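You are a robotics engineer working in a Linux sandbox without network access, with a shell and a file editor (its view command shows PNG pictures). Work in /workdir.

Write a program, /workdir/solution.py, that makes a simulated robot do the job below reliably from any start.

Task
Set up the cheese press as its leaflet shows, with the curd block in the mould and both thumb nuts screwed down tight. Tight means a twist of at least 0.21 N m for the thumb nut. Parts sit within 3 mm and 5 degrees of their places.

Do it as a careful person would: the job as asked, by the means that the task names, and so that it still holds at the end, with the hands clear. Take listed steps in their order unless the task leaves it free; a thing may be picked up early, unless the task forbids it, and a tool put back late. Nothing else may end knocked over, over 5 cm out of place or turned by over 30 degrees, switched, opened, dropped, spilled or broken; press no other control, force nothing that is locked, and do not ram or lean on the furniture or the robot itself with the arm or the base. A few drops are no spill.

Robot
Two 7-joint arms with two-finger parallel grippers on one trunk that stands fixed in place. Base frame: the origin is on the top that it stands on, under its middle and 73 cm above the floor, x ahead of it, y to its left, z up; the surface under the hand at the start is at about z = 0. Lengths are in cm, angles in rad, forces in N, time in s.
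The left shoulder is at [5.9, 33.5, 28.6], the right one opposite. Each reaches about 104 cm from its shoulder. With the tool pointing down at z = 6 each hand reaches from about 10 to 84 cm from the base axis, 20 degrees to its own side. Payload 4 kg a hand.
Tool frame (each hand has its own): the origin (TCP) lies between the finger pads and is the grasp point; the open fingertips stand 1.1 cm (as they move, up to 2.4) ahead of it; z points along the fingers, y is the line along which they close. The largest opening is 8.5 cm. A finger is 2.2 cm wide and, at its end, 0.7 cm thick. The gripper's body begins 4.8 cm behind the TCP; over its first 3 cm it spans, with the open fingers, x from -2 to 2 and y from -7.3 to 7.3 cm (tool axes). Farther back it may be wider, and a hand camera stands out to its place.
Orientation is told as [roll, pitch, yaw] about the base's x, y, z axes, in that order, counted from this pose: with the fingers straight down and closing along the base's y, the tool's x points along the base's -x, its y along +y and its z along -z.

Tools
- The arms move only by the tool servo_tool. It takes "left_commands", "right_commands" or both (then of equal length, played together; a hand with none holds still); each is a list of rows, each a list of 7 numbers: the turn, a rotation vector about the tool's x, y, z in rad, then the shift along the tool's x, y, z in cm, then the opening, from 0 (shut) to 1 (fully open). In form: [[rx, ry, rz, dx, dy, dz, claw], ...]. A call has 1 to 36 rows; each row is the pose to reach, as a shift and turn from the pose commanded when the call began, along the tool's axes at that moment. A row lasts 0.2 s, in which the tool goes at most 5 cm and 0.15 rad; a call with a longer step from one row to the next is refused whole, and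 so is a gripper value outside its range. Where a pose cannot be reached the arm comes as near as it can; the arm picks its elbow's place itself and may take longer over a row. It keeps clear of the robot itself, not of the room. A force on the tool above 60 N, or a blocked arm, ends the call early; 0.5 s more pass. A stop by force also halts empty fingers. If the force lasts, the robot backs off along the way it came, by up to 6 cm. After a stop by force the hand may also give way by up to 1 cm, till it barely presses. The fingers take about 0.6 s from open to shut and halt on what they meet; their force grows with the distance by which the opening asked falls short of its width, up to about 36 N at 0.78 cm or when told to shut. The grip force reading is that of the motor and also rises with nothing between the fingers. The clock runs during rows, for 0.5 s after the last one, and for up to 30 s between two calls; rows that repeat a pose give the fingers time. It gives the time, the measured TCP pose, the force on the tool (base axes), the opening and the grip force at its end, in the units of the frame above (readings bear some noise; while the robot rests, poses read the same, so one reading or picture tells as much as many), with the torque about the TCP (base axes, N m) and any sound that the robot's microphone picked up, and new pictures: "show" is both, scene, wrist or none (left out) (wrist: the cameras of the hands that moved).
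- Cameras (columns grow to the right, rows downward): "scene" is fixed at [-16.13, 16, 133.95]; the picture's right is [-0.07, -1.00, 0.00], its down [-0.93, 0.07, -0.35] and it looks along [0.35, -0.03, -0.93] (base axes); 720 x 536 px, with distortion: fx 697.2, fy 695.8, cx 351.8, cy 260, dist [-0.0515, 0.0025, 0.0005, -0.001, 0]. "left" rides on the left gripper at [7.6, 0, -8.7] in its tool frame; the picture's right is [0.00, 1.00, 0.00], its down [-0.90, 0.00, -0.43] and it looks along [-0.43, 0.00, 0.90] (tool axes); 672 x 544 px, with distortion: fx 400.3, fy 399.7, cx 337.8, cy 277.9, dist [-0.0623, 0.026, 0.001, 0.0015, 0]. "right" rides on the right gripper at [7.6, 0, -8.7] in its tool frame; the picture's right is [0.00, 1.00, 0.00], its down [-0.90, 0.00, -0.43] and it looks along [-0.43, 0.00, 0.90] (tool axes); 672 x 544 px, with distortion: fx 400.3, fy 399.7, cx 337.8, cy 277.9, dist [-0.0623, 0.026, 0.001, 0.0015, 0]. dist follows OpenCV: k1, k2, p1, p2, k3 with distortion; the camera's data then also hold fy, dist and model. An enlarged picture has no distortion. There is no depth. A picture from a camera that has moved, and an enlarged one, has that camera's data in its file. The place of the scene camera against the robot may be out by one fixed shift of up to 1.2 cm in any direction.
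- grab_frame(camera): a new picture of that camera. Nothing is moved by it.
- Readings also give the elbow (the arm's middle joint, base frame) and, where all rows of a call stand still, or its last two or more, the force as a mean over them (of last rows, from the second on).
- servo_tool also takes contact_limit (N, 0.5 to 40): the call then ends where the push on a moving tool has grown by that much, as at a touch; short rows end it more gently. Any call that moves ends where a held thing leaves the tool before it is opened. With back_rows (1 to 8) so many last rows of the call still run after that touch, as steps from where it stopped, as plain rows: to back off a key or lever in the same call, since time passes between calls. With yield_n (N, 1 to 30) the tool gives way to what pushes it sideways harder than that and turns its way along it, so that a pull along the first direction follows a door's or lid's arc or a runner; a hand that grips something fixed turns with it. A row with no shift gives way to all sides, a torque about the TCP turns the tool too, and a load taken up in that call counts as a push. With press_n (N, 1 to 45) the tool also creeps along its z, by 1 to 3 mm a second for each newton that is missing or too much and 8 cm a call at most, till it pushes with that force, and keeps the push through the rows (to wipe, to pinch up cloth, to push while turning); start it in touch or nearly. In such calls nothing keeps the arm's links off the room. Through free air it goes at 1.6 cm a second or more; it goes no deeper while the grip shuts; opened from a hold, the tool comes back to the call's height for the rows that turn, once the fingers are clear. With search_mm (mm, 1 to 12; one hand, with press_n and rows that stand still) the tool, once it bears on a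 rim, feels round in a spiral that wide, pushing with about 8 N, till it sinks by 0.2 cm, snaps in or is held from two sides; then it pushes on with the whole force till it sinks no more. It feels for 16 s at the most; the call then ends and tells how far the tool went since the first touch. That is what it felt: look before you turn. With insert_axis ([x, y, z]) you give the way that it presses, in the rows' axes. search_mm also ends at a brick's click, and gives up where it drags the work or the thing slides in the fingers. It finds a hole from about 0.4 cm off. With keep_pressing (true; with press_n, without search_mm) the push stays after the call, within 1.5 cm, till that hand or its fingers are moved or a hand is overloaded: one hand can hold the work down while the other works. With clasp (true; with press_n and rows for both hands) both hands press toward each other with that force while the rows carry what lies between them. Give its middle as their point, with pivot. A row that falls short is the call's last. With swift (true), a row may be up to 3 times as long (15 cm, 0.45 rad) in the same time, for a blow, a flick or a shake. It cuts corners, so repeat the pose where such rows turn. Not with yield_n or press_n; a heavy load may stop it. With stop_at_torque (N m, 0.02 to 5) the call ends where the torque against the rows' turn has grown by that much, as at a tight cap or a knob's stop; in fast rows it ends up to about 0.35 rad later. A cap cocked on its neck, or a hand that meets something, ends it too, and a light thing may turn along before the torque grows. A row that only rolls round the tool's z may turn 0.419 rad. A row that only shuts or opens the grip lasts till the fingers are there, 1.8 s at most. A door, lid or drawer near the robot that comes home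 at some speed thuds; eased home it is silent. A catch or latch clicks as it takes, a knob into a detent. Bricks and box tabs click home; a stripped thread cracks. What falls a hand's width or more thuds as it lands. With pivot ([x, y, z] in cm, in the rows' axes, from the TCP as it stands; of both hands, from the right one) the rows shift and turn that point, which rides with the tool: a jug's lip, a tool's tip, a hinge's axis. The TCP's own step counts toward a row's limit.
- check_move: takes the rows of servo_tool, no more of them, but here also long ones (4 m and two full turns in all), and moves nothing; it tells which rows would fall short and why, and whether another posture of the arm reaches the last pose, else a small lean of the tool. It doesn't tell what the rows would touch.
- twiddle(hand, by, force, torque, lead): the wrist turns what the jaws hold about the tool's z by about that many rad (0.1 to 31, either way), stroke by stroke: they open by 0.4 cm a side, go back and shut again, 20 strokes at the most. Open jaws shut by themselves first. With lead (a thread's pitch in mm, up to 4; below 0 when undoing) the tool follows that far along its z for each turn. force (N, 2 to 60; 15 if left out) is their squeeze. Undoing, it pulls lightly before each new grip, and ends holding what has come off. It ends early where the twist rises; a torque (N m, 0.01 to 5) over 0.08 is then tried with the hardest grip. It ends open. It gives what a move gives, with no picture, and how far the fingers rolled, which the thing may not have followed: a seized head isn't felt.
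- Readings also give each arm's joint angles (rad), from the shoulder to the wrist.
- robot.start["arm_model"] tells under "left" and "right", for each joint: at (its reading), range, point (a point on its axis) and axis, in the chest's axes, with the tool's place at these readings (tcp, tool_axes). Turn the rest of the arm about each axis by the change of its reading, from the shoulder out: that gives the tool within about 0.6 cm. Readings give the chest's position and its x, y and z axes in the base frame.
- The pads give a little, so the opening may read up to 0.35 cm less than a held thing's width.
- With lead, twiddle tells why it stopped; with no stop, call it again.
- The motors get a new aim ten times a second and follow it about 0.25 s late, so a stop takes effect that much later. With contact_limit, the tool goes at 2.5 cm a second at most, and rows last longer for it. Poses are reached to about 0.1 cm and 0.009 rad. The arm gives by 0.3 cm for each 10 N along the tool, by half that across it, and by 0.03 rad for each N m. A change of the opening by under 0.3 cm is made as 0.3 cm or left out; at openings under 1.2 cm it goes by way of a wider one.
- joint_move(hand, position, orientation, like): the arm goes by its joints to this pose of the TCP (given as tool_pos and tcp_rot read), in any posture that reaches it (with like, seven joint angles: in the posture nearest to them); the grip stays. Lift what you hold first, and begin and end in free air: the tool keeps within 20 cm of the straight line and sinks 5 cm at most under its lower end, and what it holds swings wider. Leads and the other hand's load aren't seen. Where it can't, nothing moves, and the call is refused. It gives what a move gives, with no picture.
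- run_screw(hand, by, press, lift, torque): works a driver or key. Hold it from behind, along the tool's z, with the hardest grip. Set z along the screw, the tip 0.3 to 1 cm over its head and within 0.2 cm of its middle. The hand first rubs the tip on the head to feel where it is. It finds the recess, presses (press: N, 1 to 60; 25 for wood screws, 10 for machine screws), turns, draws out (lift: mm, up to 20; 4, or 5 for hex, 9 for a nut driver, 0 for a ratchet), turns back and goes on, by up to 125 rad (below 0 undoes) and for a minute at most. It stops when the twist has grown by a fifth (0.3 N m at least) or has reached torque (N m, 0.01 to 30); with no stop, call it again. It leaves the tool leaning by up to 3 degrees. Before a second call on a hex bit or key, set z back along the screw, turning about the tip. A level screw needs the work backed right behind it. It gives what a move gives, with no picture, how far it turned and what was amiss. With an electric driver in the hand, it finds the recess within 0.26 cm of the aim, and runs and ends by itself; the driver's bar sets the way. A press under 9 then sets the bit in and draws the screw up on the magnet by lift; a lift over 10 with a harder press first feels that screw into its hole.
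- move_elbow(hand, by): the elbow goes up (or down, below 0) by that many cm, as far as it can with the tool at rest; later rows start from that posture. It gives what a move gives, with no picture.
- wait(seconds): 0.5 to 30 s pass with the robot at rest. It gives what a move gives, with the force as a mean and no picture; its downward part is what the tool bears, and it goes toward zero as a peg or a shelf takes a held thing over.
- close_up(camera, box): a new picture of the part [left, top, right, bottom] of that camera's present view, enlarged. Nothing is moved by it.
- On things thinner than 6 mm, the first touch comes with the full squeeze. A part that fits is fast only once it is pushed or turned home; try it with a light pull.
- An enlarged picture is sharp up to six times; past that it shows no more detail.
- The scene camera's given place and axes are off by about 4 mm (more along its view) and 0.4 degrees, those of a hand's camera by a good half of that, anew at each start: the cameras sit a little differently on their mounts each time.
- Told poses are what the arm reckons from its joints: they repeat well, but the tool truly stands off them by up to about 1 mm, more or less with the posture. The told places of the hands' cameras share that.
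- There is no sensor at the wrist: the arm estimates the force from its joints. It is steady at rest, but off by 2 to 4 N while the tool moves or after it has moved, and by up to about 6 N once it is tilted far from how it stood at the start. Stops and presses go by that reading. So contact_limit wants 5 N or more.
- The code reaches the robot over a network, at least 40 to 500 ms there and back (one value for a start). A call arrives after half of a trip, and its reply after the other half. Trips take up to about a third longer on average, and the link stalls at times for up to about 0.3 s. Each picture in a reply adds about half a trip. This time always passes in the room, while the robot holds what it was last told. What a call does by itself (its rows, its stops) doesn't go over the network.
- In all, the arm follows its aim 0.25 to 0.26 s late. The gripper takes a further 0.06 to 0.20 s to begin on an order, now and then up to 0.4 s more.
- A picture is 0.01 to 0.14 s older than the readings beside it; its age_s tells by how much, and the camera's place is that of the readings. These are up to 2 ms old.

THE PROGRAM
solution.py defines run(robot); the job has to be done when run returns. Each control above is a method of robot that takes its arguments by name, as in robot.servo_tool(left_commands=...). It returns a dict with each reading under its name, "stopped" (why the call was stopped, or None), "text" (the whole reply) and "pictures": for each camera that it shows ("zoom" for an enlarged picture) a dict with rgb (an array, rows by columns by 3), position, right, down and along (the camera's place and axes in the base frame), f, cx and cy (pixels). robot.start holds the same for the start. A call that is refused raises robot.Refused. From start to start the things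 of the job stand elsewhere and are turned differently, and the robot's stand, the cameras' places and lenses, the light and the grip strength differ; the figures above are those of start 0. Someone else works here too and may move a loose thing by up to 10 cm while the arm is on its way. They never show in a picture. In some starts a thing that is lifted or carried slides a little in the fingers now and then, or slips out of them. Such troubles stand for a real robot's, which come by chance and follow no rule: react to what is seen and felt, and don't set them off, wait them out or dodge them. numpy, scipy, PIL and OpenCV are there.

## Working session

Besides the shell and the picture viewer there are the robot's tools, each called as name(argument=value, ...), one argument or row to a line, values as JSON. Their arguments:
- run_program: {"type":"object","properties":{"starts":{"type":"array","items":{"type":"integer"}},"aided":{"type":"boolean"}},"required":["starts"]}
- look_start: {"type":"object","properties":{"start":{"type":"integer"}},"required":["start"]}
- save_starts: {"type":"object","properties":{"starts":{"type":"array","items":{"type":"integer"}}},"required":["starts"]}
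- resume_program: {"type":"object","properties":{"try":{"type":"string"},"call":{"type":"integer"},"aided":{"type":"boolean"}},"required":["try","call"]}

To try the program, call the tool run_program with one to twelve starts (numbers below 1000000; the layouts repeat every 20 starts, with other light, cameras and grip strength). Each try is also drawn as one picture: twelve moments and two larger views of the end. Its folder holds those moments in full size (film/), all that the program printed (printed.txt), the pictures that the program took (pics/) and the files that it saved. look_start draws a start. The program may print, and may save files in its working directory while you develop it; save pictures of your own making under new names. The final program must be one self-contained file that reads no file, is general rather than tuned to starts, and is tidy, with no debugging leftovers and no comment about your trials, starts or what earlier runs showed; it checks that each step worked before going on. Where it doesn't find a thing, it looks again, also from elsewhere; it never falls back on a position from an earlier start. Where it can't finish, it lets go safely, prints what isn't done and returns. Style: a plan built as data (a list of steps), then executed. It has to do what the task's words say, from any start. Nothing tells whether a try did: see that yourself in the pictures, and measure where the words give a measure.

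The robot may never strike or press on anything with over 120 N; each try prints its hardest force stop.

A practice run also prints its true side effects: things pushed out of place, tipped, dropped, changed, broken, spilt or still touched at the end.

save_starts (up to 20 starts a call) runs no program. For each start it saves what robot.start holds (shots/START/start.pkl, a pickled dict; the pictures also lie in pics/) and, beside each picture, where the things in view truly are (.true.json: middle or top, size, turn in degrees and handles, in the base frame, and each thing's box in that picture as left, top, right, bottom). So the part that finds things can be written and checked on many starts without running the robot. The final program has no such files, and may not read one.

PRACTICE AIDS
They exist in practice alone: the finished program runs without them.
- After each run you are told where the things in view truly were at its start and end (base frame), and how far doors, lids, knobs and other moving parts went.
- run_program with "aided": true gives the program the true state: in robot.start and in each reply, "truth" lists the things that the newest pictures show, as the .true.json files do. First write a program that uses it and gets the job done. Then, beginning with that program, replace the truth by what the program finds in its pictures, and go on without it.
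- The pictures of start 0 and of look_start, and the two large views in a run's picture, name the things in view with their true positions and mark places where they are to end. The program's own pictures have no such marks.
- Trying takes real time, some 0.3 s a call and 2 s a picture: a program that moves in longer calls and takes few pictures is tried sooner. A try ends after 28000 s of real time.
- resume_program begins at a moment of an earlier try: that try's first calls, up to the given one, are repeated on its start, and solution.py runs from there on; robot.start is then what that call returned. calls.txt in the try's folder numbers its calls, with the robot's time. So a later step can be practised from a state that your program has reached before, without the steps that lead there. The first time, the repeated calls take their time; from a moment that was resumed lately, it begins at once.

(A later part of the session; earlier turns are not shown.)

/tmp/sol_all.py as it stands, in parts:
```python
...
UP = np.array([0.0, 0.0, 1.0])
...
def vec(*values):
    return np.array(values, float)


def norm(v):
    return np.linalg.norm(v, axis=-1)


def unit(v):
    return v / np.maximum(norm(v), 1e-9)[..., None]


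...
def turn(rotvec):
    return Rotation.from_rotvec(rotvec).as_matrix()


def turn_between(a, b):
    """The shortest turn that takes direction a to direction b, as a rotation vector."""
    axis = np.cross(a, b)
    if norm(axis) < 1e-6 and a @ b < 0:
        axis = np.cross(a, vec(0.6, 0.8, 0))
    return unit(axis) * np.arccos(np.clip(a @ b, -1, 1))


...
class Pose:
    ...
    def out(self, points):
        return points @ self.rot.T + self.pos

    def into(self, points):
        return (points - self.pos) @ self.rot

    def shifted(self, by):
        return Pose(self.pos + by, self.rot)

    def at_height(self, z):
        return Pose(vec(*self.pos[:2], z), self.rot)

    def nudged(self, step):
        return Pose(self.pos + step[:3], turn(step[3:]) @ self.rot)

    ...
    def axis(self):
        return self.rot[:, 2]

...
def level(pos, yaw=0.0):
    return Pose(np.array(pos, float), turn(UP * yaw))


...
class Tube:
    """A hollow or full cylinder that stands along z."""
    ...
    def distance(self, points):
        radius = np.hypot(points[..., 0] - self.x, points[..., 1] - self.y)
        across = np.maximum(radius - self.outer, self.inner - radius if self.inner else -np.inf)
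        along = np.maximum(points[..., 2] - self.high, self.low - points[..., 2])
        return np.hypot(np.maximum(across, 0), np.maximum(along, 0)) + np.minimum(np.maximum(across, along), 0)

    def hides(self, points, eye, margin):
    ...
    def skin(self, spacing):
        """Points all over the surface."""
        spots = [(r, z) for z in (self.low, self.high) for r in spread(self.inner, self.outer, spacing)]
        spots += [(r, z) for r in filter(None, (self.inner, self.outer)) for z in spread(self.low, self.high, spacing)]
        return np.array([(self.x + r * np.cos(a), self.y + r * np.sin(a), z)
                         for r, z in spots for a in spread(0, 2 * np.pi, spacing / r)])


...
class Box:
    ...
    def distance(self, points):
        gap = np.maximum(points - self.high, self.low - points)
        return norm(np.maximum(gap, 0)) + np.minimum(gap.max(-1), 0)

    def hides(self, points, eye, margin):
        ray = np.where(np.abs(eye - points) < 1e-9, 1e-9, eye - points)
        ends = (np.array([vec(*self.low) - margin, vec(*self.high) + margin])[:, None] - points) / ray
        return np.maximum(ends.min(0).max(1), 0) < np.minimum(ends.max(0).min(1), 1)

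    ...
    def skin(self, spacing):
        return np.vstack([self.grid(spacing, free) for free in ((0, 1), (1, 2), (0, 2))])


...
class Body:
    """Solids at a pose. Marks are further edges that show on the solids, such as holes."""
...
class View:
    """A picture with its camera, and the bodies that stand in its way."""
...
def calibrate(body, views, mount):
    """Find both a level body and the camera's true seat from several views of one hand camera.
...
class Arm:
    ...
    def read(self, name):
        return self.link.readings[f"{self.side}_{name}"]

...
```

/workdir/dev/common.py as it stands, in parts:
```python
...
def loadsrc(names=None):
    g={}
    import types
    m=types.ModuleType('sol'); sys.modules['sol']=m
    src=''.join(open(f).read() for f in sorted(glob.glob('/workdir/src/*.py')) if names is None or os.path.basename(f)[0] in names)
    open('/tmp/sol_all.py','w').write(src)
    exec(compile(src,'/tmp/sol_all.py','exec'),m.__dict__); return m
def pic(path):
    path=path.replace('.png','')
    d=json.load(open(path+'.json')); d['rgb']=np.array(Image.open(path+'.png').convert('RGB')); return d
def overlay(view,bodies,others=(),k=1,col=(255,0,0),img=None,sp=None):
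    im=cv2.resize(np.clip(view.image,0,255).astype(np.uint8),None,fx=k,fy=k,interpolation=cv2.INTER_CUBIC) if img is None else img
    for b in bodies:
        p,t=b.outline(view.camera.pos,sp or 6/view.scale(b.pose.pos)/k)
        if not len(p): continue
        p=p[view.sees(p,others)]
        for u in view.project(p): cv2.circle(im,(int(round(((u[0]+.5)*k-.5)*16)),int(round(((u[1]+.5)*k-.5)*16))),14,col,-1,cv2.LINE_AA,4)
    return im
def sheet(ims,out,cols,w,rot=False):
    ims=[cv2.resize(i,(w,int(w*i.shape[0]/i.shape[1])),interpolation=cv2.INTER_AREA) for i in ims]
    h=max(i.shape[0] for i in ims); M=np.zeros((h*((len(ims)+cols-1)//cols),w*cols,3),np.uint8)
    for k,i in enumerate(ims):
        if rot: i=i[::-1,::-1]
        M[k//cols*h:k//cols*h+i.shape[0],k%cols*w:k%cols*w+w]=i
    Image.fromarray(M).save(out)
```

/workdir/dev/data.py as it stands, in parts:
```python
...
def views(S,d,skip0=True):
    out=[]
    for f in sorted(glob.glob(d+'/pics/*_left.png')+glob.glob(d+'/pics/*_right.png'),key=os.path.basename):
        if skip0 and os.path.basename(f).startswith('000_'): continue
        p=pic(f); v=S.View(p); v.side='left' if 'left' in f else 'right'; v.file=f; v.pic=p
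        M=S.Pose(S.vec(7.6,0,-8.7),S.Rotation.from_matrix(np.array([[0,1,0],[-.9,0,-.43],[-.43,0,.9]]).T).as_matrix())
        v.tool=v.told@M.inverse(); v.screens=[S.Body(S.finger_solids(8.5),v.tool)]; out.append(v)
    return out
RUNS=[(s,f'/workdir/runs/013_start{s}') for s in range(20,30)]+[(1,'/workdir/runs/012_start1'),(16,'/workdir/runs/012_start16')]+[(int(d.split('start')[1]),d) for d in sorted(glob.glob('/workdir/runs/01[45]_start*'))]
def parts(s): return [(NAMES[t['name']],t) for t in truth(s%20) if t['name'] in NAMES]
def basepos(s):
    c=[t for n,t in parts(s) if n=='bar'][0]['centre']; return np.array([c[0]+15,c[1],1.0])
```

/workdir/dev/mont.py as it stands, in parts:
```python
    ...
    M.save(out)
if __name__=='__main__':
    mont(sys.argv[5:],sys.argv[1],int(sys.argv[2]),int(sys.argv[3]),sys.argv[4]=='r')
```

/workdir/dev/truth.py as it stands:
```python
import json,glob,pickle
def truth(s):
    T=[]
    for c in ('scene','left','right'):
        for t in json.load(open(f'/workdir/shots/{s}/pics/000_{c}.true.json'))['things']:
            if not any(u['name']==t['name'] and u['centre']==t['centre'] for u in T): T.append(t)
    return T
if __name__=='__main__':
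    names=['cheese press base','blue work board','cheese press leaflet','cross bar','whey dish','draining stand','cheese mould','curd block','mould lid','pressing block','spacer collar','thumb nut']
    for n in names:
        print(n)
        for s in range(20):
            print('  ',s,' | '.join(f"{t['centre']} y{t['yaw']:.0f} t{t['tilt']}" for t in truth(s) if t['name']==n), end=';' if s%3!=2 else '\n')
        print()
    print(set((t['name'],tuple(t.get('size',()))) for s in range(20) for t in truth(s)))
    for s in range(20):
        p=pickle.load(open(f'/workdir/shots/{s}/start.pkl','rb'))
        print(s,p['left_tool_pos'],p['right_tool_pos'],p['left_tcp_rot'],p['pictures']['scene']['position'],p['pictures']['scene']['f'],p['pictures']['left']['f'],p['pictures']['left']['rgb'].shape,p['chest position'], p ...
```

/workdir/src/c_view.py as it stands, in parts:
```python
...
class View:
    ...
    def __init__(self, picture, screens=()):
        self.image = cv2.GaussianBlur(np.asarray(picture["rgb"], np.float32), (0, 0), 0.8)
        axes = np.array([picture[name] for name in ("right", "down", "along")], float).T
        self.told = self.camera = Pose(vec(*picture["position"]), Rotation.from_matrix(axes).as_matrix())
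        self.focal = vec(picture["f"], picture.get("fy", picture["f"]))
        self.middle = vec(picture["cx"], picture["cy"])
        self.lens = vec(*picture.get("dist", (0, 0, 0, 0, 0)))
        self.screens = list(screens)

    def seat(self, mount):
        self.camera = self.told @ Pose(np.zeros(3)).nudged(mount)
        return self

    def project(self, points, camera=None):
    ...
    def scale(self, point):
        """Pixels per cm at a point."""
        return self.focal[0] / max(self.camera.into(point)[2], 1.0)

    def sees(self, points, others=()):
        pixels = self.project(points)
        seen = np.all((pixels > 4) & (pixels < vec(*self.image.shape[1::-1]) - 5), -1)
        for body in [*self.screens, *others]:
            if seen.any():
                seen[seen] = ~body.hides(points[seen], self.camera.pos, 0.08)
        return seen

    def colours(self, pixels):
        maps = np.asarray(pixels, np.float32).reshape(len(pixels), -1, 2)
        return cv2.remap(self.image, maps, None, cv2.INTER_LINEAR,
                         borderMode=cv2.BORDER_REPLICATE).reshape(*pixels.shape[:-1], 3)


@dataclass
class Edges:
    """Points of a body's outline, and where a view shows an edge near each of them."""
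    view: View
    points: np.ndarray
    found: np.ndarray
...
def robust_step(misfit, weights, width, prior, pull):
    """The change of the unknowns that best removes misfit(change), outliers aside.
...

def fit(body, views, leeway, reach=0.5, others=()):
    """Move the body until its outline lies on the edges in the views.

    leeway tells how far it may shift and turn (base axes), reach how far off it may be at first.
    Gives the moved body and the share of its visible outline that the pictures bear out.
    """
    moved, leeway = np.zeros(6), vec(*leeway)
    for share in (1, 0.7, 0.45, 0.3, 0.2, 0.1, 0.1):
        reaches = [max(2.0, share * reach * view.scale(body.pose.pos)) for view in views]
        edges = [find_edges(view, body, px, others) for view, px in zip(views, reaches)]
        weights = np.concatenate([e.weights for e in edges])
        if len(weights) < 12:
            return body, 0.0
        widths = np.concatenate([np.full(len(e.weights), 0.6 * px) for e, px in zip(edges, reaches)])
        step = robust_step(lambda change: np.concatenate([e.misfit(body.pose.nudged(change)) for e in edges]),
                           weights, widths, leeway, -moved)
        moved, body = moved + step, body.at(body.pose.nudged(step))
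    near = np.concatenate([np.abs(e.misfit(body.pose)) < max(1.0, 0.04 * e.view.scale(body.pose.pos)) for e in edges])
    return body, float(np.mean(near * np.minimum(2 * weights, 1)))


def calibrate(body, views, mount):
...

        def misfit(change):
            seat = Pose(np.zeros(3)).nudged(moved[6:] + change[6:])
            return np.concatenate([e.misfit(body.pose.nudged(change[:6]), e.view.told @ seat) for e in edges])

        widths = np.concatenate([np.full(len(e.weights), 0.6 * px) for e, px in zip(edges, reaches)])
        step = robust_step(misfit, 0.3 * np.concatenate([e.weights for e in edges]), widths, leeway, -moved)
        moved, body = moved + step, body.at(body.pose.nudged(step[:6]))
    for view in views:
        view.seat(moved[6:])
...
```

View /workdir/dev/m0.png

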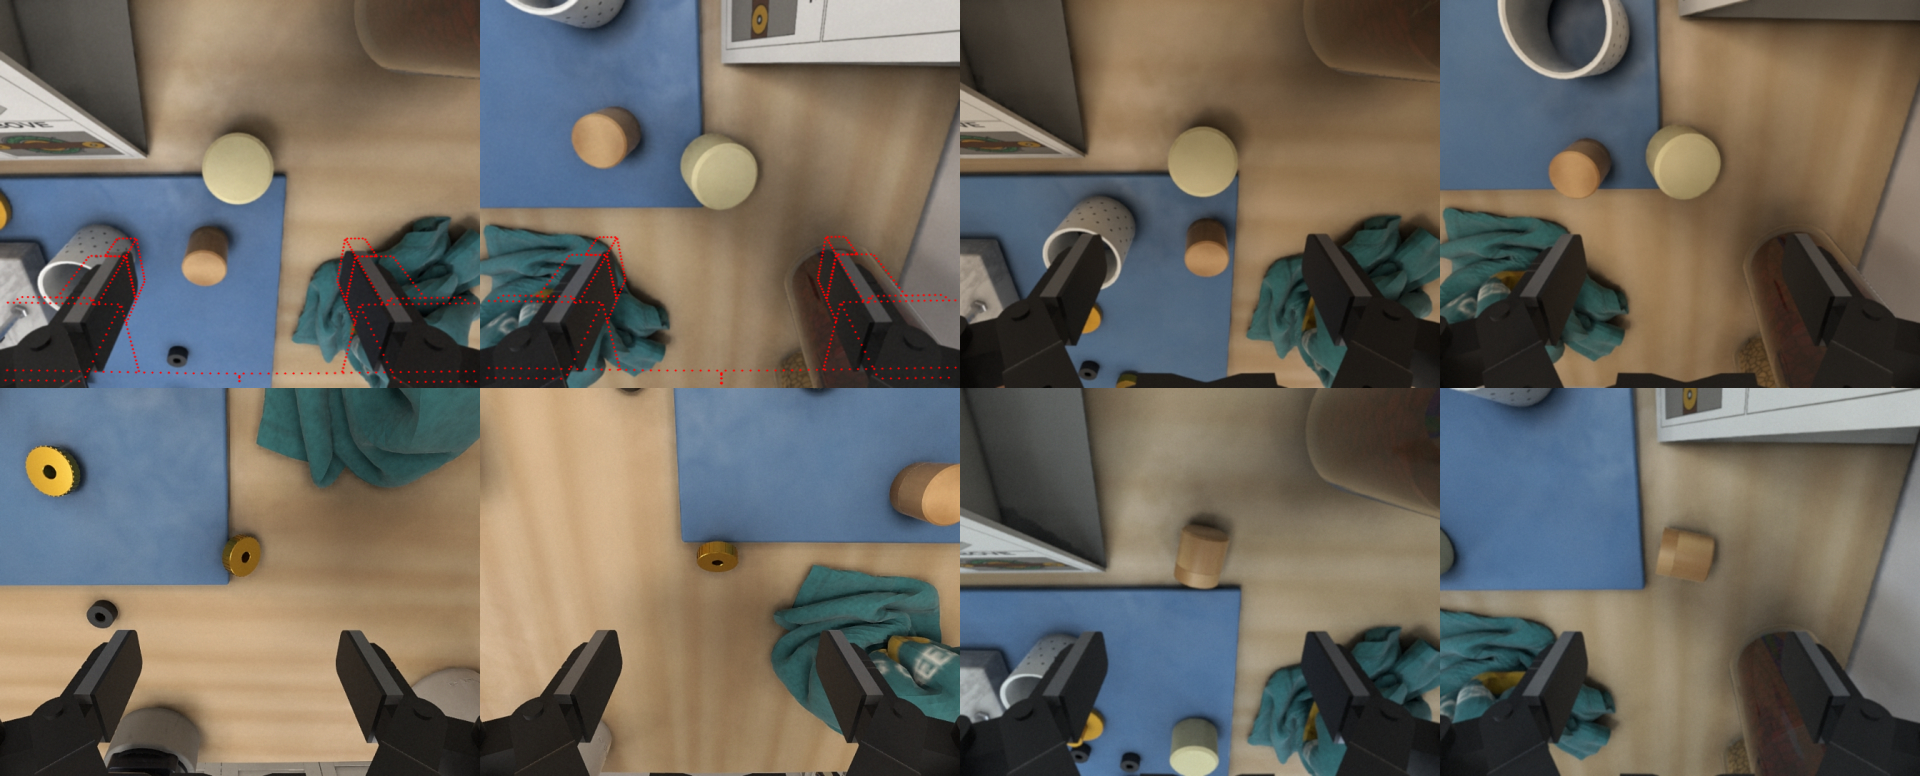

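```bash
cd /workdir; python - <<'E'
import re
s=open('src/c_view.py').read()
s=s.replace('''        self.screens = list(screens)

    def seat(self, mount):
        self.camera = self.told @ Pose(np.zeros(3)).nudged(mount)
        return self
''','''        self.screens, self.cast = list(screens), np.zeros(3)

    def seat(self, mount):
        self.camera = self.told @ Pose(np.zeros(3)).nudged(mount)
''')
s=s.replace('''reshape(*pixels.shape[:-1], 3)

''','''reshape(*pixels.shape[:-1], 3)

    def tints(self, points):
        """The colour at points, as logarithms of red to green, blue to green and brightness."""
        red, green, blue = np.log((self.colours(self.project(points)) + 8) / 128).T
        return np.array([red - green, blue - green, (red + green + blue) / 3]).T - self.cast

''',1)
s=s.replace('''def fit(body, views, leeway, reach=0.5, others=()):
    """Move the body until its outline lies on the edges in the views.

    leeway tells how far it may shift and turn (base axes), reach how far off it may be at first.
    Gives the moved body and the share of its visible outline that the pictures bear out.
    """
    moved, leeway = np.zeros(6), vec(*leeway)
''','''def fit(body, views, leeway, reach=0.5, others=(), axes=np.eye(3)):
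    """Move the body until its outline lies on the edges in the views.

    leeway tells how far it may shift and turn along the axes, reach how far off it may be at first.
    Gives the moved body and the share of its visible outline that the pictures bear out.
    """
    moved, leeway, spanned = np.zeros(6), vec(*leeway), np.kron(np.eye(2), axes)
''')
s=s.replace('''        step = robust_step(lambda change: np.concatenate([e.misfit(body.pose.nudged(change)) for e in edges]),
                           weights, widths, leeway, -moved)
        moved, body = moved + step, body.at(body.pose.nudged(step))
''','''
        def misfit(change):
            pose = body.pose.nudged(spanned @ change)
            return np.concatenate([e.misfit(pose) for e in edges])

        step = robust_step(misfit, weights, widths, leeway, -moved)
        moved, body = moved + step, body.at(body.pose.nudged(spanned @ step))
''')
open('src/c_view.py','w').write(s)
E
cat > src/d_parts.py <<'E'

# ------------------------------------------------------------------------------ the press's parts

@dataclass(frozen=True)
class Kind:
    """A sort of thing. Its origin is the middle of its underside."""
    name: str
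    solids: tuple
    tint: tuple
    tint_range: tuple
    marks: tuple = ()
    reversible: bool = False

    def at(self, pose):
        return Body(self.solids, pose, self.marks)

    @property
    def round(self):
        return isinstance(self.solids[0], Tube)

    @property
    def hull(self):
        if not self.round:
            return self.solids[0]
        return Tube(0, max(solid.outer for solid in self.solids), 0, max(solid.high for solid in self.solids))

    @property
    def height(self):
        return self.hull.high if self.round else self.hull.high[2]

    @property
    def radius(self):
        return self.hull.outer if self.round else np.hypot(*self.hull.high[:2])

    def middle(self, pose):
        return pose.out(UP * self.height / 2)

    def likeness(self, view, points):
        return np.exp(-0.5 * (((view.tints(points) - self.tint) / self.tint_range) ** 2).sum(-1))


ROD_OFFSET, ROD_TOP, SLAB_TOP, BOARD_TOP, PITCH = 7.2, 18.6, 3.0, 1.0, 0.125
RODS = (-ROD_OFFSET, ROD_OFFSET)

BOARD = Kind("work board", (Box((-16.3, -33, 0), (16.3, 33, BOARD_TOP)),), (-0.26, 0.26, 0), (0.12, 0.12, 0.5))
BASE = Kind("base", (Box((-6.19, -9.2, 0.45), (6.19, 9.2, 2.94)),
                     *(Tube(0, 0.26, SLAB_TOP, 3.78, x, y) for x in (-3.84, 3.84) for y in (-3.84, 3.84)),
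                     *(Tube(0, 0.4, 3.4, ROD_TOP - 0.14, 0, y) for y in RODS),
                     *(Tube(0, 0.27, ROD_TOP - 0.14, ROD_TOP, 0, y) for y in RODS)), (0, 0, 0.3), (0.06, 0.06, 0.4))
DISH = Kind("whey dish", (Tube(4.7, 5.0, 0.4, 1.79), Tube(0, 5.0, 0, 0.4)), (-0.01, 0.02, 0.15), (0.06, 0.07, 0.5))
STAND = Kind("draining stand", (Tube(3.25, 3.65, 0.48, 2.39), Tube(0, 4.55, 0, 0.48)),
             (-0.42, -0.25, -0.25), (0.14, 0.1, 0.45))
MOULD = Kind("mould", (Tube(2.77, 3.1, 0, 5.58),), (-0.02, 0.02, 0.2), (0.06, 0.07, 0.55), reversible=True)
CURD = Kind("curd block", (Tube(0, 2.6, 0.29, 3.72), Tube(0, 2.31, 0, 4.0)), (0.035, -0.21, 0.35), (0.04, 0.07, 0.4),
            reversible=True)
LID = Kind("lid", (Tube(0, 1.0, 0.65, 2.6), Tube(0, 2.7, 0, 0.65), Tube(0, 0.83, 2.6, 2.78)),
           (0.26, -0.88, 0), (0.09, 0.3, 0.45))
BLOCK = Kind("pressing block", (Tube(0, 1.9, 1.2, 3.83), Tube(1.15, 1.9, 0, 1.2), Tube(0, 1.74, 3.83, 4.0)),
             (0.22, -0.32, 0.05), (0.055, 0.085, 0.4))
BAR = Kind("cross bar", (Box((-1.59, -9.19, 0), (1.59, 9.19, 1.59)),), (0.21, -0.12, -0.3), (0.07, 0.07, 0.3),
           marks=tuple(Tube(0, 0.51, 1.0, 1.62, 0, y) for y in RODS), reversible=True)
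COLLAR = Kind("collar", (Tube(0.48, 1.2, 0, 1.18),), (-0.03, 0.04, -0.65), (0.08, 0.09, 0.35), reversible=True)
NUT = Kind("thumb nut", (Tube(0.48, 1.59, 0.5, 1.49), Tube(0.48, 0.8, 0, 0.5)), (0.2, -0.85, -0.1), (0.12, 0.3, 0.6))
E
cat > src/e_find.py <<'E'

# -------------------------------------------------------------------------------- finding things

FLAT = (2, 2, 0.03, 1e-3, 1e-3, 0.3)
FREE = (2, 2, 1, 0.4, 0.4, 0.4)
WORKSPACE = ((3, -60), (72, 85))


@dataclass
class Sighting:
    body: Body = None
    score: float = 0.0


def compass(count):
    return [vec(np.cos(angle), np.sin(angle), 0) for angle in np.arange(count) * 2 * np.pi / count]


def likely_spots(kind, views, others, region, floor):
    """Places (and turns) where the kind's colour fills its footprint but not what lies round it, best first."""
    cell = float(np.clip(kind.radius / 6, 0.25, 0.8))
    ticks = [np.arange(low, high, cell) for low, high in zip(*region)]
    grid = np.stack(np.meshgrid(*ticks, [floor + kind.height], indexing="ij"), -1)[:, :, 0]
    coarse = grid[1::3, 1::3]
    alike, weight = np.zeros((2, *grid.shape[:2]))
    for view in views:
        seen = view.sees(coarse.reshape(-1, 3), others).reshape(coarse.shape[:2])
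        trust = cv2.resize(seen * unit(view.camera.pos - coarse)[..., 2] ** 4, grid.shape[1::-1])
        alike, weight = alike + trust * kind.likeness(view, grid), weight + trust
    steps = np.arange(-round(kind.radius / cell) - 6, round(kind.radius / cell) + 7) * cell
    around = np.stack(np.meshgrid(steps, steps, [kind.height / 2], indexing="ij"), -1)[:, :, 0]
    yaws = [0.0] if kind.round else np.radians(np.arange(-90, 90, 5))

    def share(mask):
        kernel = mask / mask.sum()
        return cv2.filter2D(alike, -1, kernel) / (cv2.filter2D(weight, -1, kernel) + 0.15)

    gaps = [kind.hull.distance(around @ turn(UP * yaw)) for yaw in yaws]
    merits = np.array([share(gap < 0) - share((gap > cell) & (gap < 5 * cell)) for gap in gaps])
    merit = merits.max(0)
    while merit.max() > 0.05:
        best = np.unravel_index(merit.argmax(), merit.shape)
        yield level(grid[best], yaws[merits[:, best[0], best[1]].argmax()])
        merit[norm(grid - grid[best]) < kind.radius + 0.5] = 0


def colour_match(kind, body, views, others):
    """How well the body's upper side has the kind's colour, from 0 to 1."""
    points = body.skin(float(np.clip(kind.radius / 5, 0.25, 3)))
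    points = points[body.distance(points + 0.05 * UP) > 0.025]
    shown = [(view, points[view.sees(points, others) & ~body.hides(points, view.camera.pos, -0.02)]) for view in views]
    likeness = [kind.likeness(view, seen) for view, seen in shown if len(seen)]
    return float(np.concatenate(likeness).mean()) if likeness else 0.0


def sight(kind, pose, views, others, leeway=FLAT, reach=0.7, axes=np.eye(3)):
    """Fit a thing from a first guess, and rate the result by its edges and its colour."""
    body, support = fit(kind.at(pose), views, leeway, reach, others, axes)
    return Sighting(body, support * min(1.0, 2.5 * colour_match(kind, body, views, others)))


def best_views(views, point, others, count=4):
    """The views that show a point best."""
    ring = point + np.array(compass(6))
    merits = [view.sees(ring, others).mean() * view.scale(point) * unit(view.camera.pos - point)[2] for view in views]
    return [views[k] for k in np.argsort(merits)[::-1][:count] if merits[k] > 0]
E
cat > dev/t_find1.py <<'E'
import sys,time; sys.path.insert(0,'/workdir/dev')
from data import *
from itertools import islice
S=loadsrc('abcdef')
for s,d in RUNS:
    V=views(S,d)[:10]; t0=time.time()
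    sp=next(S.likely_spots(S.BOARD,V[:4],[],S.WORKSPACE,0)); b=S.sight(S.BOARD,sp.at_height(0),V[:4],[],reach=2)
    g=S.BOARD.at(b.body.pose).skin(2); g=g[g[:,2]>.9]
    for h in('left','right'):
        W=[v for v in V if v.side==h]; t=np.vstack([v.tints(g[v.sees(g)]) for v in W[:2]]); c=(np.median(t[t[:,1]>t[:,0]+.3],0)-S.BOARD.tint)*(1,1,0)
        for v in W: v.cast=c
    r=[S.sight(S.BASE,p.at_height(1),V[:4],[],reach=1) for p in islice(S.likely_spots(S.BASE,V[:4],[],S.WORKSPACE,1),2)]
    print(s,(b.body.pose.pos-basepos(s)).round(2),round(b.body.pose.yaw,3),round(b.score,2),c.round(2),[((x.body.pose.pos-basepos(s)).round(2),round(x.body.pose.yaw,3),round(x.score,2)) for x in r],round(time.time()-t0,1))
E
python dev/t_find1.py | sed 's/np.float64//g; s/array//g'
```

```text
20 [-3.41 -0.15 -1.01] -0.001 0.73 [ 0.01 -0.02 -0.  ] [(([-0.06, -0.17,  0.02]), (-0.026), 0.41), (([19.51, 11.32, -0.  ]), (-0.085), 0.27)] 0.8
21 [-3.59 -0.03 -1.04] -0.0 0.47 [ 0.02 -0.06 -0.  ] [(([-0.2 , -0.08, -0.02]), (0.001), 0.66), (([18.58, 11.32,  0.  ]), (0.006), 0.32)] 0.8
22 [-3.85 -0.16 -1.07] 0.001 0.57 [ 0. -0. -0.] [(([-0.25,  0.05, -0.06]), (-0.002), 0.53), (([18.36, 11.77,  0.  ]), (0.002), 0.28)] 0.8
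23 [-3.55  0.06 -0.97] 0.007 0.45 [ 0.02 -0.05 -0.  ] [(([0.  , 0.11, 0.04]), (0.03), 0.45), (([18.58, 11.86,  0.  ]), (0.005), 0.29)] 0.8Traceback (most recent call last):
  File "/workdir/dev/t_find1.py", line 10, in <module>
    W=[v for v in V if v.side==h]; t=np.vstack([v.tints(g[v.sees(g)]) for v in W[:2]]); c=(np.median(t[t[:,1]>t[:,0]+.3],0)-S.BOARD.tint)*(1,1,0)
                                                ~~~~~~~^^^^^^^^^^^^^^
  File "/tmp/sol_all.py", line 253, in tints
    red, green, blue = np.log((self.colours(self.project(points)) + 8) / 128).T
                               ~~~~~~~~~~~~^^^^^^^^^^^^^^^^^^^^^^
  File "/tmp/sol_all.py", line 247, in colours
    maps = np.asarray(pixels, np.float32).reshape(len(pixels), -1, 2)
ValueError: cannot reshape array of size 0 into shape (0,newaxis,2)
```

```bash
cd /workdir; python - <<'E'
s=open('src/c_view.py').read()
s=s.replace('''        maps = np.asarray(pixels, np.float32).reshape(len(pixels), -1, 2)
        return cv2.remap(self.image, maps, None, cv2.INTER_LINEAR,
                         borderMode=cv2.BORDER_REPLICATE).reshape(*pixels.shape[:-1], 3)
''','''        if not pixels.size:
            return np.zeros((*pixels.shape[:-1], 3))
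        maps = np.asarray(pixels, np.float32).reshape(len(pixels), -1, 2)
        return cv2.remap(self.image, maps, None, cv2.INTER_LINEAR,
                         borderMode=cv2.BORDER_REPLICATE).reshape(*pixels.shape[:-1], 3)
''')
open('src/c_view.py','w').write(s)
E
python - <<'E'
import sys; sys.path.insert(0,'/workdir/dev')
from data import *
S=loadsrc('abcdef')
ims=[]
for s,d,k in((25,'runs/013_start25',3),(25,'runs/013_start25',5),(31,'runs/014_start31',10),(47,'runs/014_start47',1)):
    V=views(S,d); B=basepos(s); bd=S.level(B+[-3.5,0,-1])
    leaf=S.Body((S.Box((0,-21,0),(0.5,21,29.5)),),bd@S.Pose(S.vec(17.9,0,0),S.turn(S.vec(0,0.46,0))))
    z=S.Body((S.Box((-11,-58,0),(14,-35.5,7)),S.Box((-11,35.5,0),(12,62,4)),S.Tube(0,5,0,18,29.5,-42),S.Tube(0,5,0,18,29.5,42)),bd)
    mast=S.Body((S.Tube(0,5.5,0,5),S.Tube(0,3.5,5,60),S.Tube(0,5,0,16,5.9,33),S.Tube(0,5,0,16,5.9,-33)),S.level((0,0,0)))
    rests=S.Body(tuple(S.Box((-2.6,y-.5,-1.2),(2.6,y+.5,0)) for y in(-4.3,4.3)),S.level(B+[-15,0,1.2]))
    ims.append(overlay(V[k],[leaf,z,mast,rests]))
sheet(ims,'dev/m0.png',2,672)
E
```

```text
(no output)
```

View /workdir/dev/m0.png

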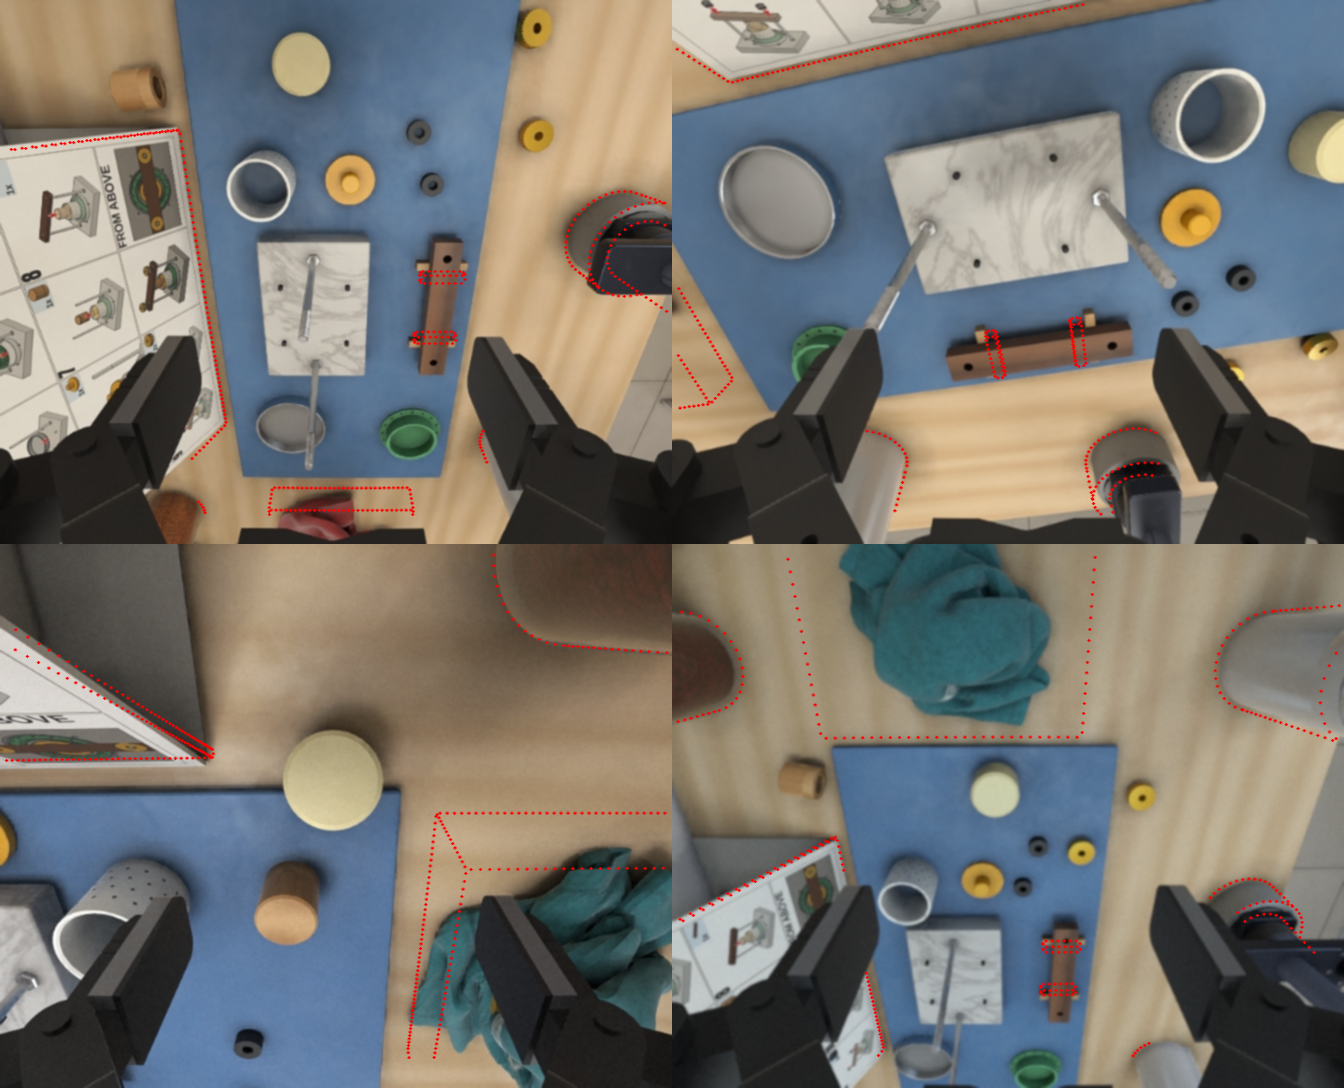

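```bash
cd /workdir; python - <<'E'
import sys; sys.path.insert(0,'/workdir/dev')
from data import *
S=loadsrc('abcdef')
mast=S.Body((S.Tube(0,5.5,0,5),S.Tube(0,3.0,5,20),S.Box((-3,-2.2,17),(7.5,2.2,21))),S.level((0,0,0)))
ims=[]
for s in (0,3,10,15,19,11):
    p=pic(f'shots/{s}/pics/000_scene'); v=S.View(p); im=overlay(v,[mast],k=3,sp=.7); c=(v.project(np.array([[2,0,14.]]))[0]*3).astype(int)
    im=cv2.copyMakeBorder(im,400,400,400,400,cv2.BORDER_CONSTANT); ims.append(im[max(0,c[1]+0):c[1]+800,max(0,c[0]+0):c[0]+800] if 0<=c[1]<1608 and 0<=c[0]<2160 else np.zeros((800,800,3),np.uint8))
for s,d,k in((25,'runs/013_start25',3),(47,'runs/014_start47',1)):
    v=views(S,d)[k]; ims.append(overlay(v,[mast],k=2,sp=.7)[200:1000,544:])
sheet(ims,'dev/m0.png',4,400)
E
```

```text
(no output)
```

View /workdir/dev/m0.png

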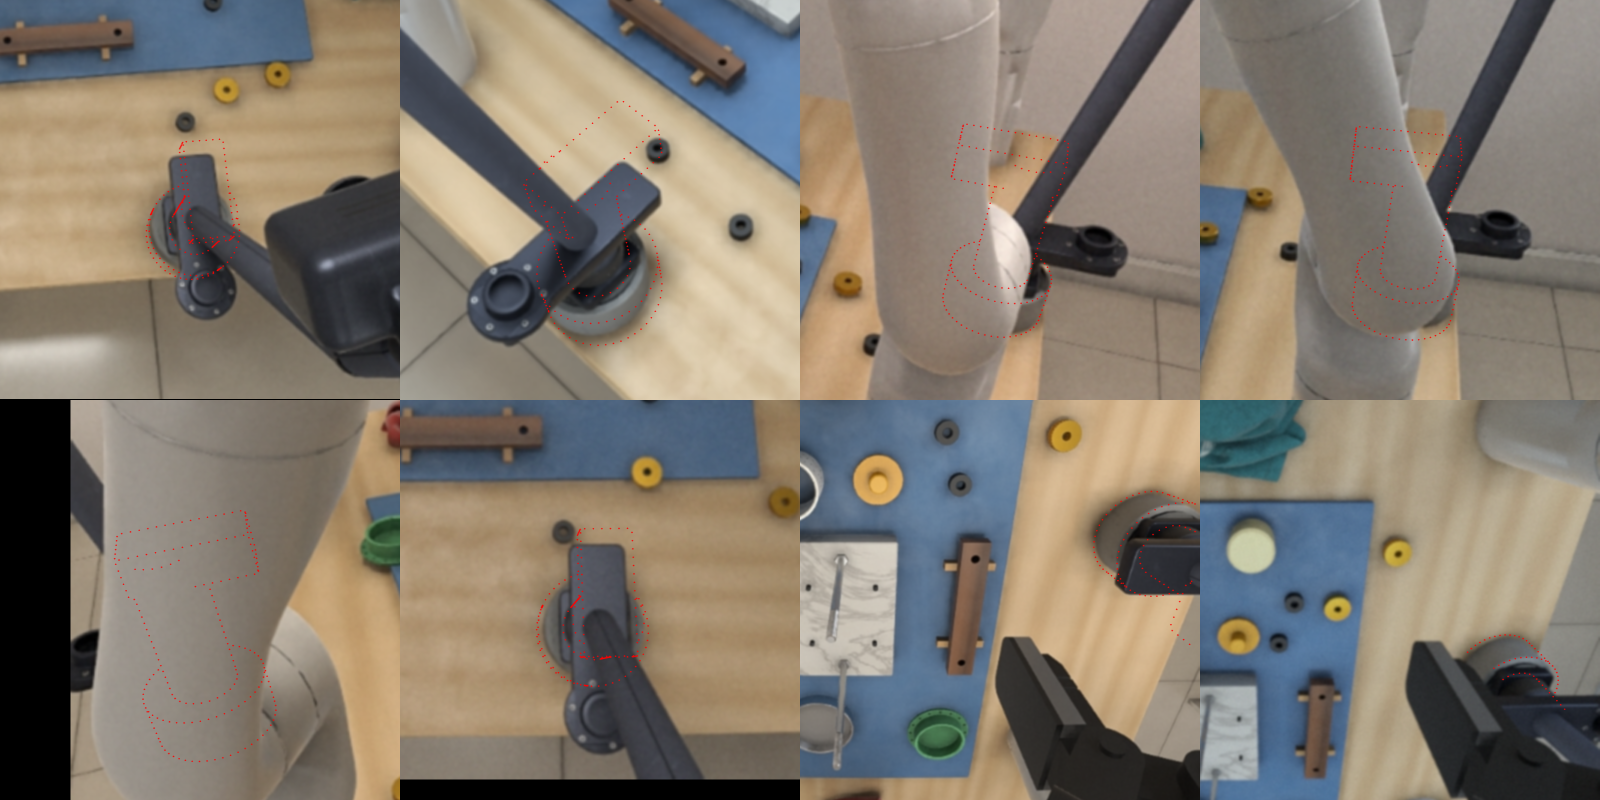

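```bash
cd /workdir; cat >> src/e_find.py <<'E'


ROBOT_FEET = Body((Tube(0, 5.4, 0, 5), Box((-11, -2.6, 5), (7.6, 2.6, 12.5)), Tube(0, 2.5, 12, 70),
                   *(Tube(0, 5.2, 0, 34, 5.9, y) for y in (-33, 33))), level((0, 0, 0)))
TABLE = Body((Box((-100, -200, -50), (200, 200, 0)),), level((0, 0, 0)))
EASEL = (Box((0, -22, 0), (20, 22, 30)),)
CLUTTER = (Box((-11, -60, 0), (14, -35.5, 7)), Box((-11, 35.5, 0), (12, 62, 4)), Box((24.5, -65, 0), (40, -37, 18)),
           Box((24.5, 37, 0), (40, 65, 18)), Box((37, -100, 0), (60, 100, 100)))
BAR_RESTS = tuple(Box((-2.7, y - 0.55, -1.2), (2.7, y + 0.55, 0)) for y in (-5.4, 5.4))


class Bench:
    """The work board, with room left round it for the leaflet behind it and the clutter beyond its ends."""

    def __init__(self, board):
        self.board = board
        self.easel = Body(EASEL, board.pose @ Pose(vec(17.7, 0, 0), turn(vec(0, 0.42, 0))))
        self.clutter = Body(CLUTTER, board.pose)
        self.screens = [self.easel, ROBOT_FEET]

    def inset(self, points):
        """How far inside the board's edge points lie, as seen from above."""
        return np.min(BOARD.hull.high[:2] - np.abs(self.board.pose.into(points)[..., :2]), -1)

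    def floor(self, points):
        return BOARD_TOP * (self.inset(points) > 0)

    def resting(self, kind, spot, axis=UP):
        """The pose of a thing that rests at a spot with its axis that way."""
        rot = turn(turn_between(UP, axis)) @ spot.rot
        pose = Pose(spot.pos - rot[:, 2] * kind.height / 2, rot)
        skin = kind.at(pose).skin(0.3)
        lift = (self.floor(skin) - skin[:, 2]).max() if axis[2] < 1 else self.floor(spot.pos) - pose.pos[2]
        return pose.shifted(UP * lift)

    def identify(self, kind, spot, views, others):
        """Try a thing upright at a spot and then, if that is not convincing, in other attitudes."""
        views = best_views(views, spot.pos, others)
        if not views:
            return Sighting()
        upright = sight(kind, self.resting(kind, spot), views, others, FLAT if kind.round else (2, 2, 1, 0.02, 0.02, 0.3))
        on_edge = abs(self.inset(upright.body.pose.pos)) < kind.radius
        self.debug = (upright.score, 0)
        if not kind.round or upright.score > 0.95 and not on_edge:
            return upright
        axes = [unit(UP + 0.5 * way) for way in compass(4)] + compass(8) + [-UP]
        tipped = max((sight(kind, self.resting(kind, spot, axis), views, others, FREE) for axis in axes),
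                     key=lambda sighting: sighting.score)
        self.debug = (upright.score, tipped.score, np.degrees(tipped.body.pose.tilt))
        return tipped if tipped.score > upright.score + 0.1 else upright
E
cat > dev/t_find2.py <<'E'
import sys,time; sys.path.insert(0,'/workdir/dev')
from data import *
from itertools import islice
S=loadsrc('abcdef')
K=dict(bar=S.BAR,dish=S.DISH,stand=S.STAND,mould=S.MOULD,lid=S.LID,curd=S.CURD,block=S.BLOCK,nut=S.NUT,collar=S.COLLAR)
def setup(s,d):
    V=views(S,d)
    sp=next(S.likely_spots(S.BOARD,V[:4],[],S.WORKSPACE,0)); b=S.sight(S.BOARD,sp.at_height(0),V[:4],[],reach=2)
    g=b.body.skin(2); g=g[g[:,2]>.9]; bench=S.Bench(b.body)
    for h in('left','right'):
        W=[v for v in V if v.side==h]; t=np.vstack([v.tints(g[v.sees(g)]) for v in W[:2]]); c=(np.median(t[t[:,1]>t[:,0]+.3],0)-S.BOARD.tint)*(1,1,0)
        for v in W: v.cast=c
    r=max([S.sight(S.BASE,p.at_height(1),V[:4],bench.screens,reach=1) for p in islice(S.likely_spots(S.BASE,V[:4],bench.screens,S.WORKSPACE,1),2)],key=lambda x:x.score)
    cal={}
    for h in('left','right'):
        W=[v for v in V[:10] if v.side==h]; base,m=S.calibrate(r.body,W,np.zeros(6)); cal[h]=(base,m)
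        for v in V:
            if v.side==h: v.seat(m)
    return V,bench,base,cal
if __name__=='__main__':
  for s,d in RUNS[int(sys.argv[1])::int(sys.argv[2])]:
    t0=time.time(); V,bench,base,cal=setup(s,d); V=V[:10]
    out=f'{s} base '+' '.join(str((c[0].pose.pos-basepos(s)).round(2)) for c in cal.values())
    others=[*bench.screens,base]
    for n,k in K.items():
        T=[t for m,t in parts(s) if m==n]; out+=f'\n   {n}:'; new=[]
        for sp in islice(S.likely_spots(k,V,others,S.WORKSPACE,0.5),len(T)+1):
            x=bench.identify(k,sp,V,others)
            if not x.body: continue
            e=min(T,key=lambda t:S.norm(k.middle(x.body.pose)-t['centre'])); err=S.norm(k.middle(x.body.pose)-e['centre'])
            dbg=' '.join(f'{a:.2f}' if a<1.01 else f'{a:.0f}' for a in bench.debug)
            if err<2: out+=f' [e{err:.2f} t{e["tilt"]} {dbg}]'; new.append(x.body)
            else: out+=f' (F {dbg})'
        others+=new
    print(out.replace('\n  ',''),round(time.time()-t0),flush=True)
E
export OMP_NUM_THREADS=1 OPENBLAS_NUM_THREADS=1; (timeout 550 python dev/t_find2.py 0 4 > /tmp/o0 2>&1 & timeout 550 python dev/t_find2.py 1 4 > /tmp/o1 2>&1; wait); cat /tmp/o0 /tmp/o1
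```

```text
20 base [-0.03  0.06  0.03] [-0.03  0.02 -0.08] bar: [e0.07 t0 0.94 0.00] (F 0.44 0.00) dish: [e0.13 t0 0.42 0.72 178] stand: [e0.03 t0 0.85 0.47 170] (F 0.08 0.12 25) mould: (F 0.20 0.39 97) (F 0.25 0.28 105) lid: [e1.99 t0 0.66 0.80 178] (F 0.10 0.22 80) curd: [e0.09 t0 0.79 0.79 0.15] (F 0.07 0.12 23) block: [e0.88 t91 0.30 0.40 165] (F 0.09 0.13 93) nut: [e0.08 t0 0.70 0.71 0.50] [e0.07 t0 0.80 0.80 2] (F 0.21 0.31 21) collar: [e0.04 t0 0.91 0.94 2] [e0.09 t0 0.94 0.97 178] (F 0.19 0.32 102) 24
numpy/_core/fromnumeric.py:3860: RuntimeWarning: Mean of empty slice.
  return _methods._mean(a, axis=axis, dtype=dtype,
numpy/_core/_methods.py:136: RuntimeWarning: invalid value encountered in divide
  ret = um.true_divide(
Traceback (most recent call last):
  File "/workdir/dev/t_find2.py", line 22, in <module>
    t0=time.time(); V,bench,base,cal=setup(s,d); V=V[:10]
                                     ~~~~~^^^^^
  File "/workdir/dev/t_find2.py", line 13, in setup
    r=max([S.sight(S.BASE,p.at_height(1),V[:4],bench.screens,reach=1) for p in islice(S.likely_spots(S.BASE,V[:4],bench.screens,S.WORKSPACE,1),2)],key=lambda x:x.score)
ValueError: max() iterable argument is empty
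21 base [ 0.   -0.07 -0.04] [ 0.08 -0.09 -0.03] bar: [e0.06 t0 0.89 0.00] (F 0.39 0.00) dish: [e0.15 t0 0.62 0.77 176] stand: [e0.08 t0 0.82 0.52 171] (F 0.06 0.16 89) mould: (F 0.18 0.40 84) (F 0.26 0.40 90) lid: (F 0.68 0.83 179) (F 0.11 0.17 88) curd: [e0.02 t0 0.75 0.77 180] (F 0.13 0.17 84) block: [e0.02 t0 0.70 0.68 1] (F 0.07 0.26 97) nut: [e0.07 t0 0.68 0.67 1] [e0.14 t15 0.51 0.81 16] (F 0.32 0.35 11) collar: [e0.08 t0 0.85 0.87 179] [e0.03 t0 0.94 0.96 3] (F 0.18 0.32 160) 23
25 base [-0.05 -0.04 -0.05] [-0.06 -0.02 -0.05] bar: [e0.08 t0 0.95 0.00] (F 0.48 0.00) dish: [e0.14 t0 0.54 0.77 177] stand: [e0.06 t0 0.89 0.50 171] (F 0.05 0.11 97) mould: (F 0.18 0.31 101) (F 0.25 0.46 95) lid: (F 0.66 0.85 178) (F 0.13 0.28 89) curd: [e0.09 t0 0.78 0.78 180] (F 0.14 0.19 170) block: [e0.80 t90 0.30 0.40 21] (F 0.20 0.30 18) nut: [e0.04 t14 0.45 0.80 14] [e0.08 t0 0.81 0.84 2] (F 0.23 0.30 15) collar: [e0.06 t0 0.92 0.92 0.98] [e0.04 t0 0.91 0.93 3] (F 0.22 0.25 20) 23
29 base [-0.08  0.01 -0.08] [-0.04  0.05  0.02] bar: [e0.09 t0 0.93 0.00] (F 0.43 0.00) dish: [e0.08 t0 0.55 0.71 178] stand: [e0.06 t0 0.78 0.62 176] (F 0.08 0.10 88) mould: (F 0.22 0.28 166) (F 0.18 0.41 96) lid: [e1.95 t0 0.63 0.76 178] (F 0.08 0.14 99) curd: [e0.12 t0 0.81 0.84 180] (F 0.10 0.19 88) block: [e0.06 t0 0.64 0.67 0.47] (F 0.08 0.29 83) nut: [e0.11 t0 0.73 0.74 1] [e0.13 t0 0.76 0.82 5] (F 0.23 0.32 99) collar: [e0.09 t0 0.93 0.96 0.67] [e0.10 t0 0.87 0.91 3] (F 0.21 0.28 25) 24
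35 base [-0.13 -0.09  0.05] [-0.07 -0.01  0.02] bar: [e0.12 t0 0.92 0.00] (F 0.38 0.00) dish: [e0.29 t0 0.62 0.75 177] (F 0.22 0.23 29) stand: [e0.10 t0 0.89 0.59 170] (F 0.06 0.20 90) mould: (F 0.20 0.27 98) (F 0.22 0.42 96) lid: [e1.90 t0 0.56 0.70 179] (F 0.12 0.26 90) curd: [e0.26 t17 0.35 0.80 17] (F 0.13 0.21 90) block: [e0.08 t0 0.63 0.65 2] (F 0.07 0.09 15) nut: [e0.10 t0 0.58 0.68 3] [e0.09 t0 0.62 0.68 2] (F 0.26 0.49 19) collar: [e0.15 t0 0.80 0.91 2] [e0.11 t0 0.86 0.94 177] (F 0.21 0.37 79) 25
```

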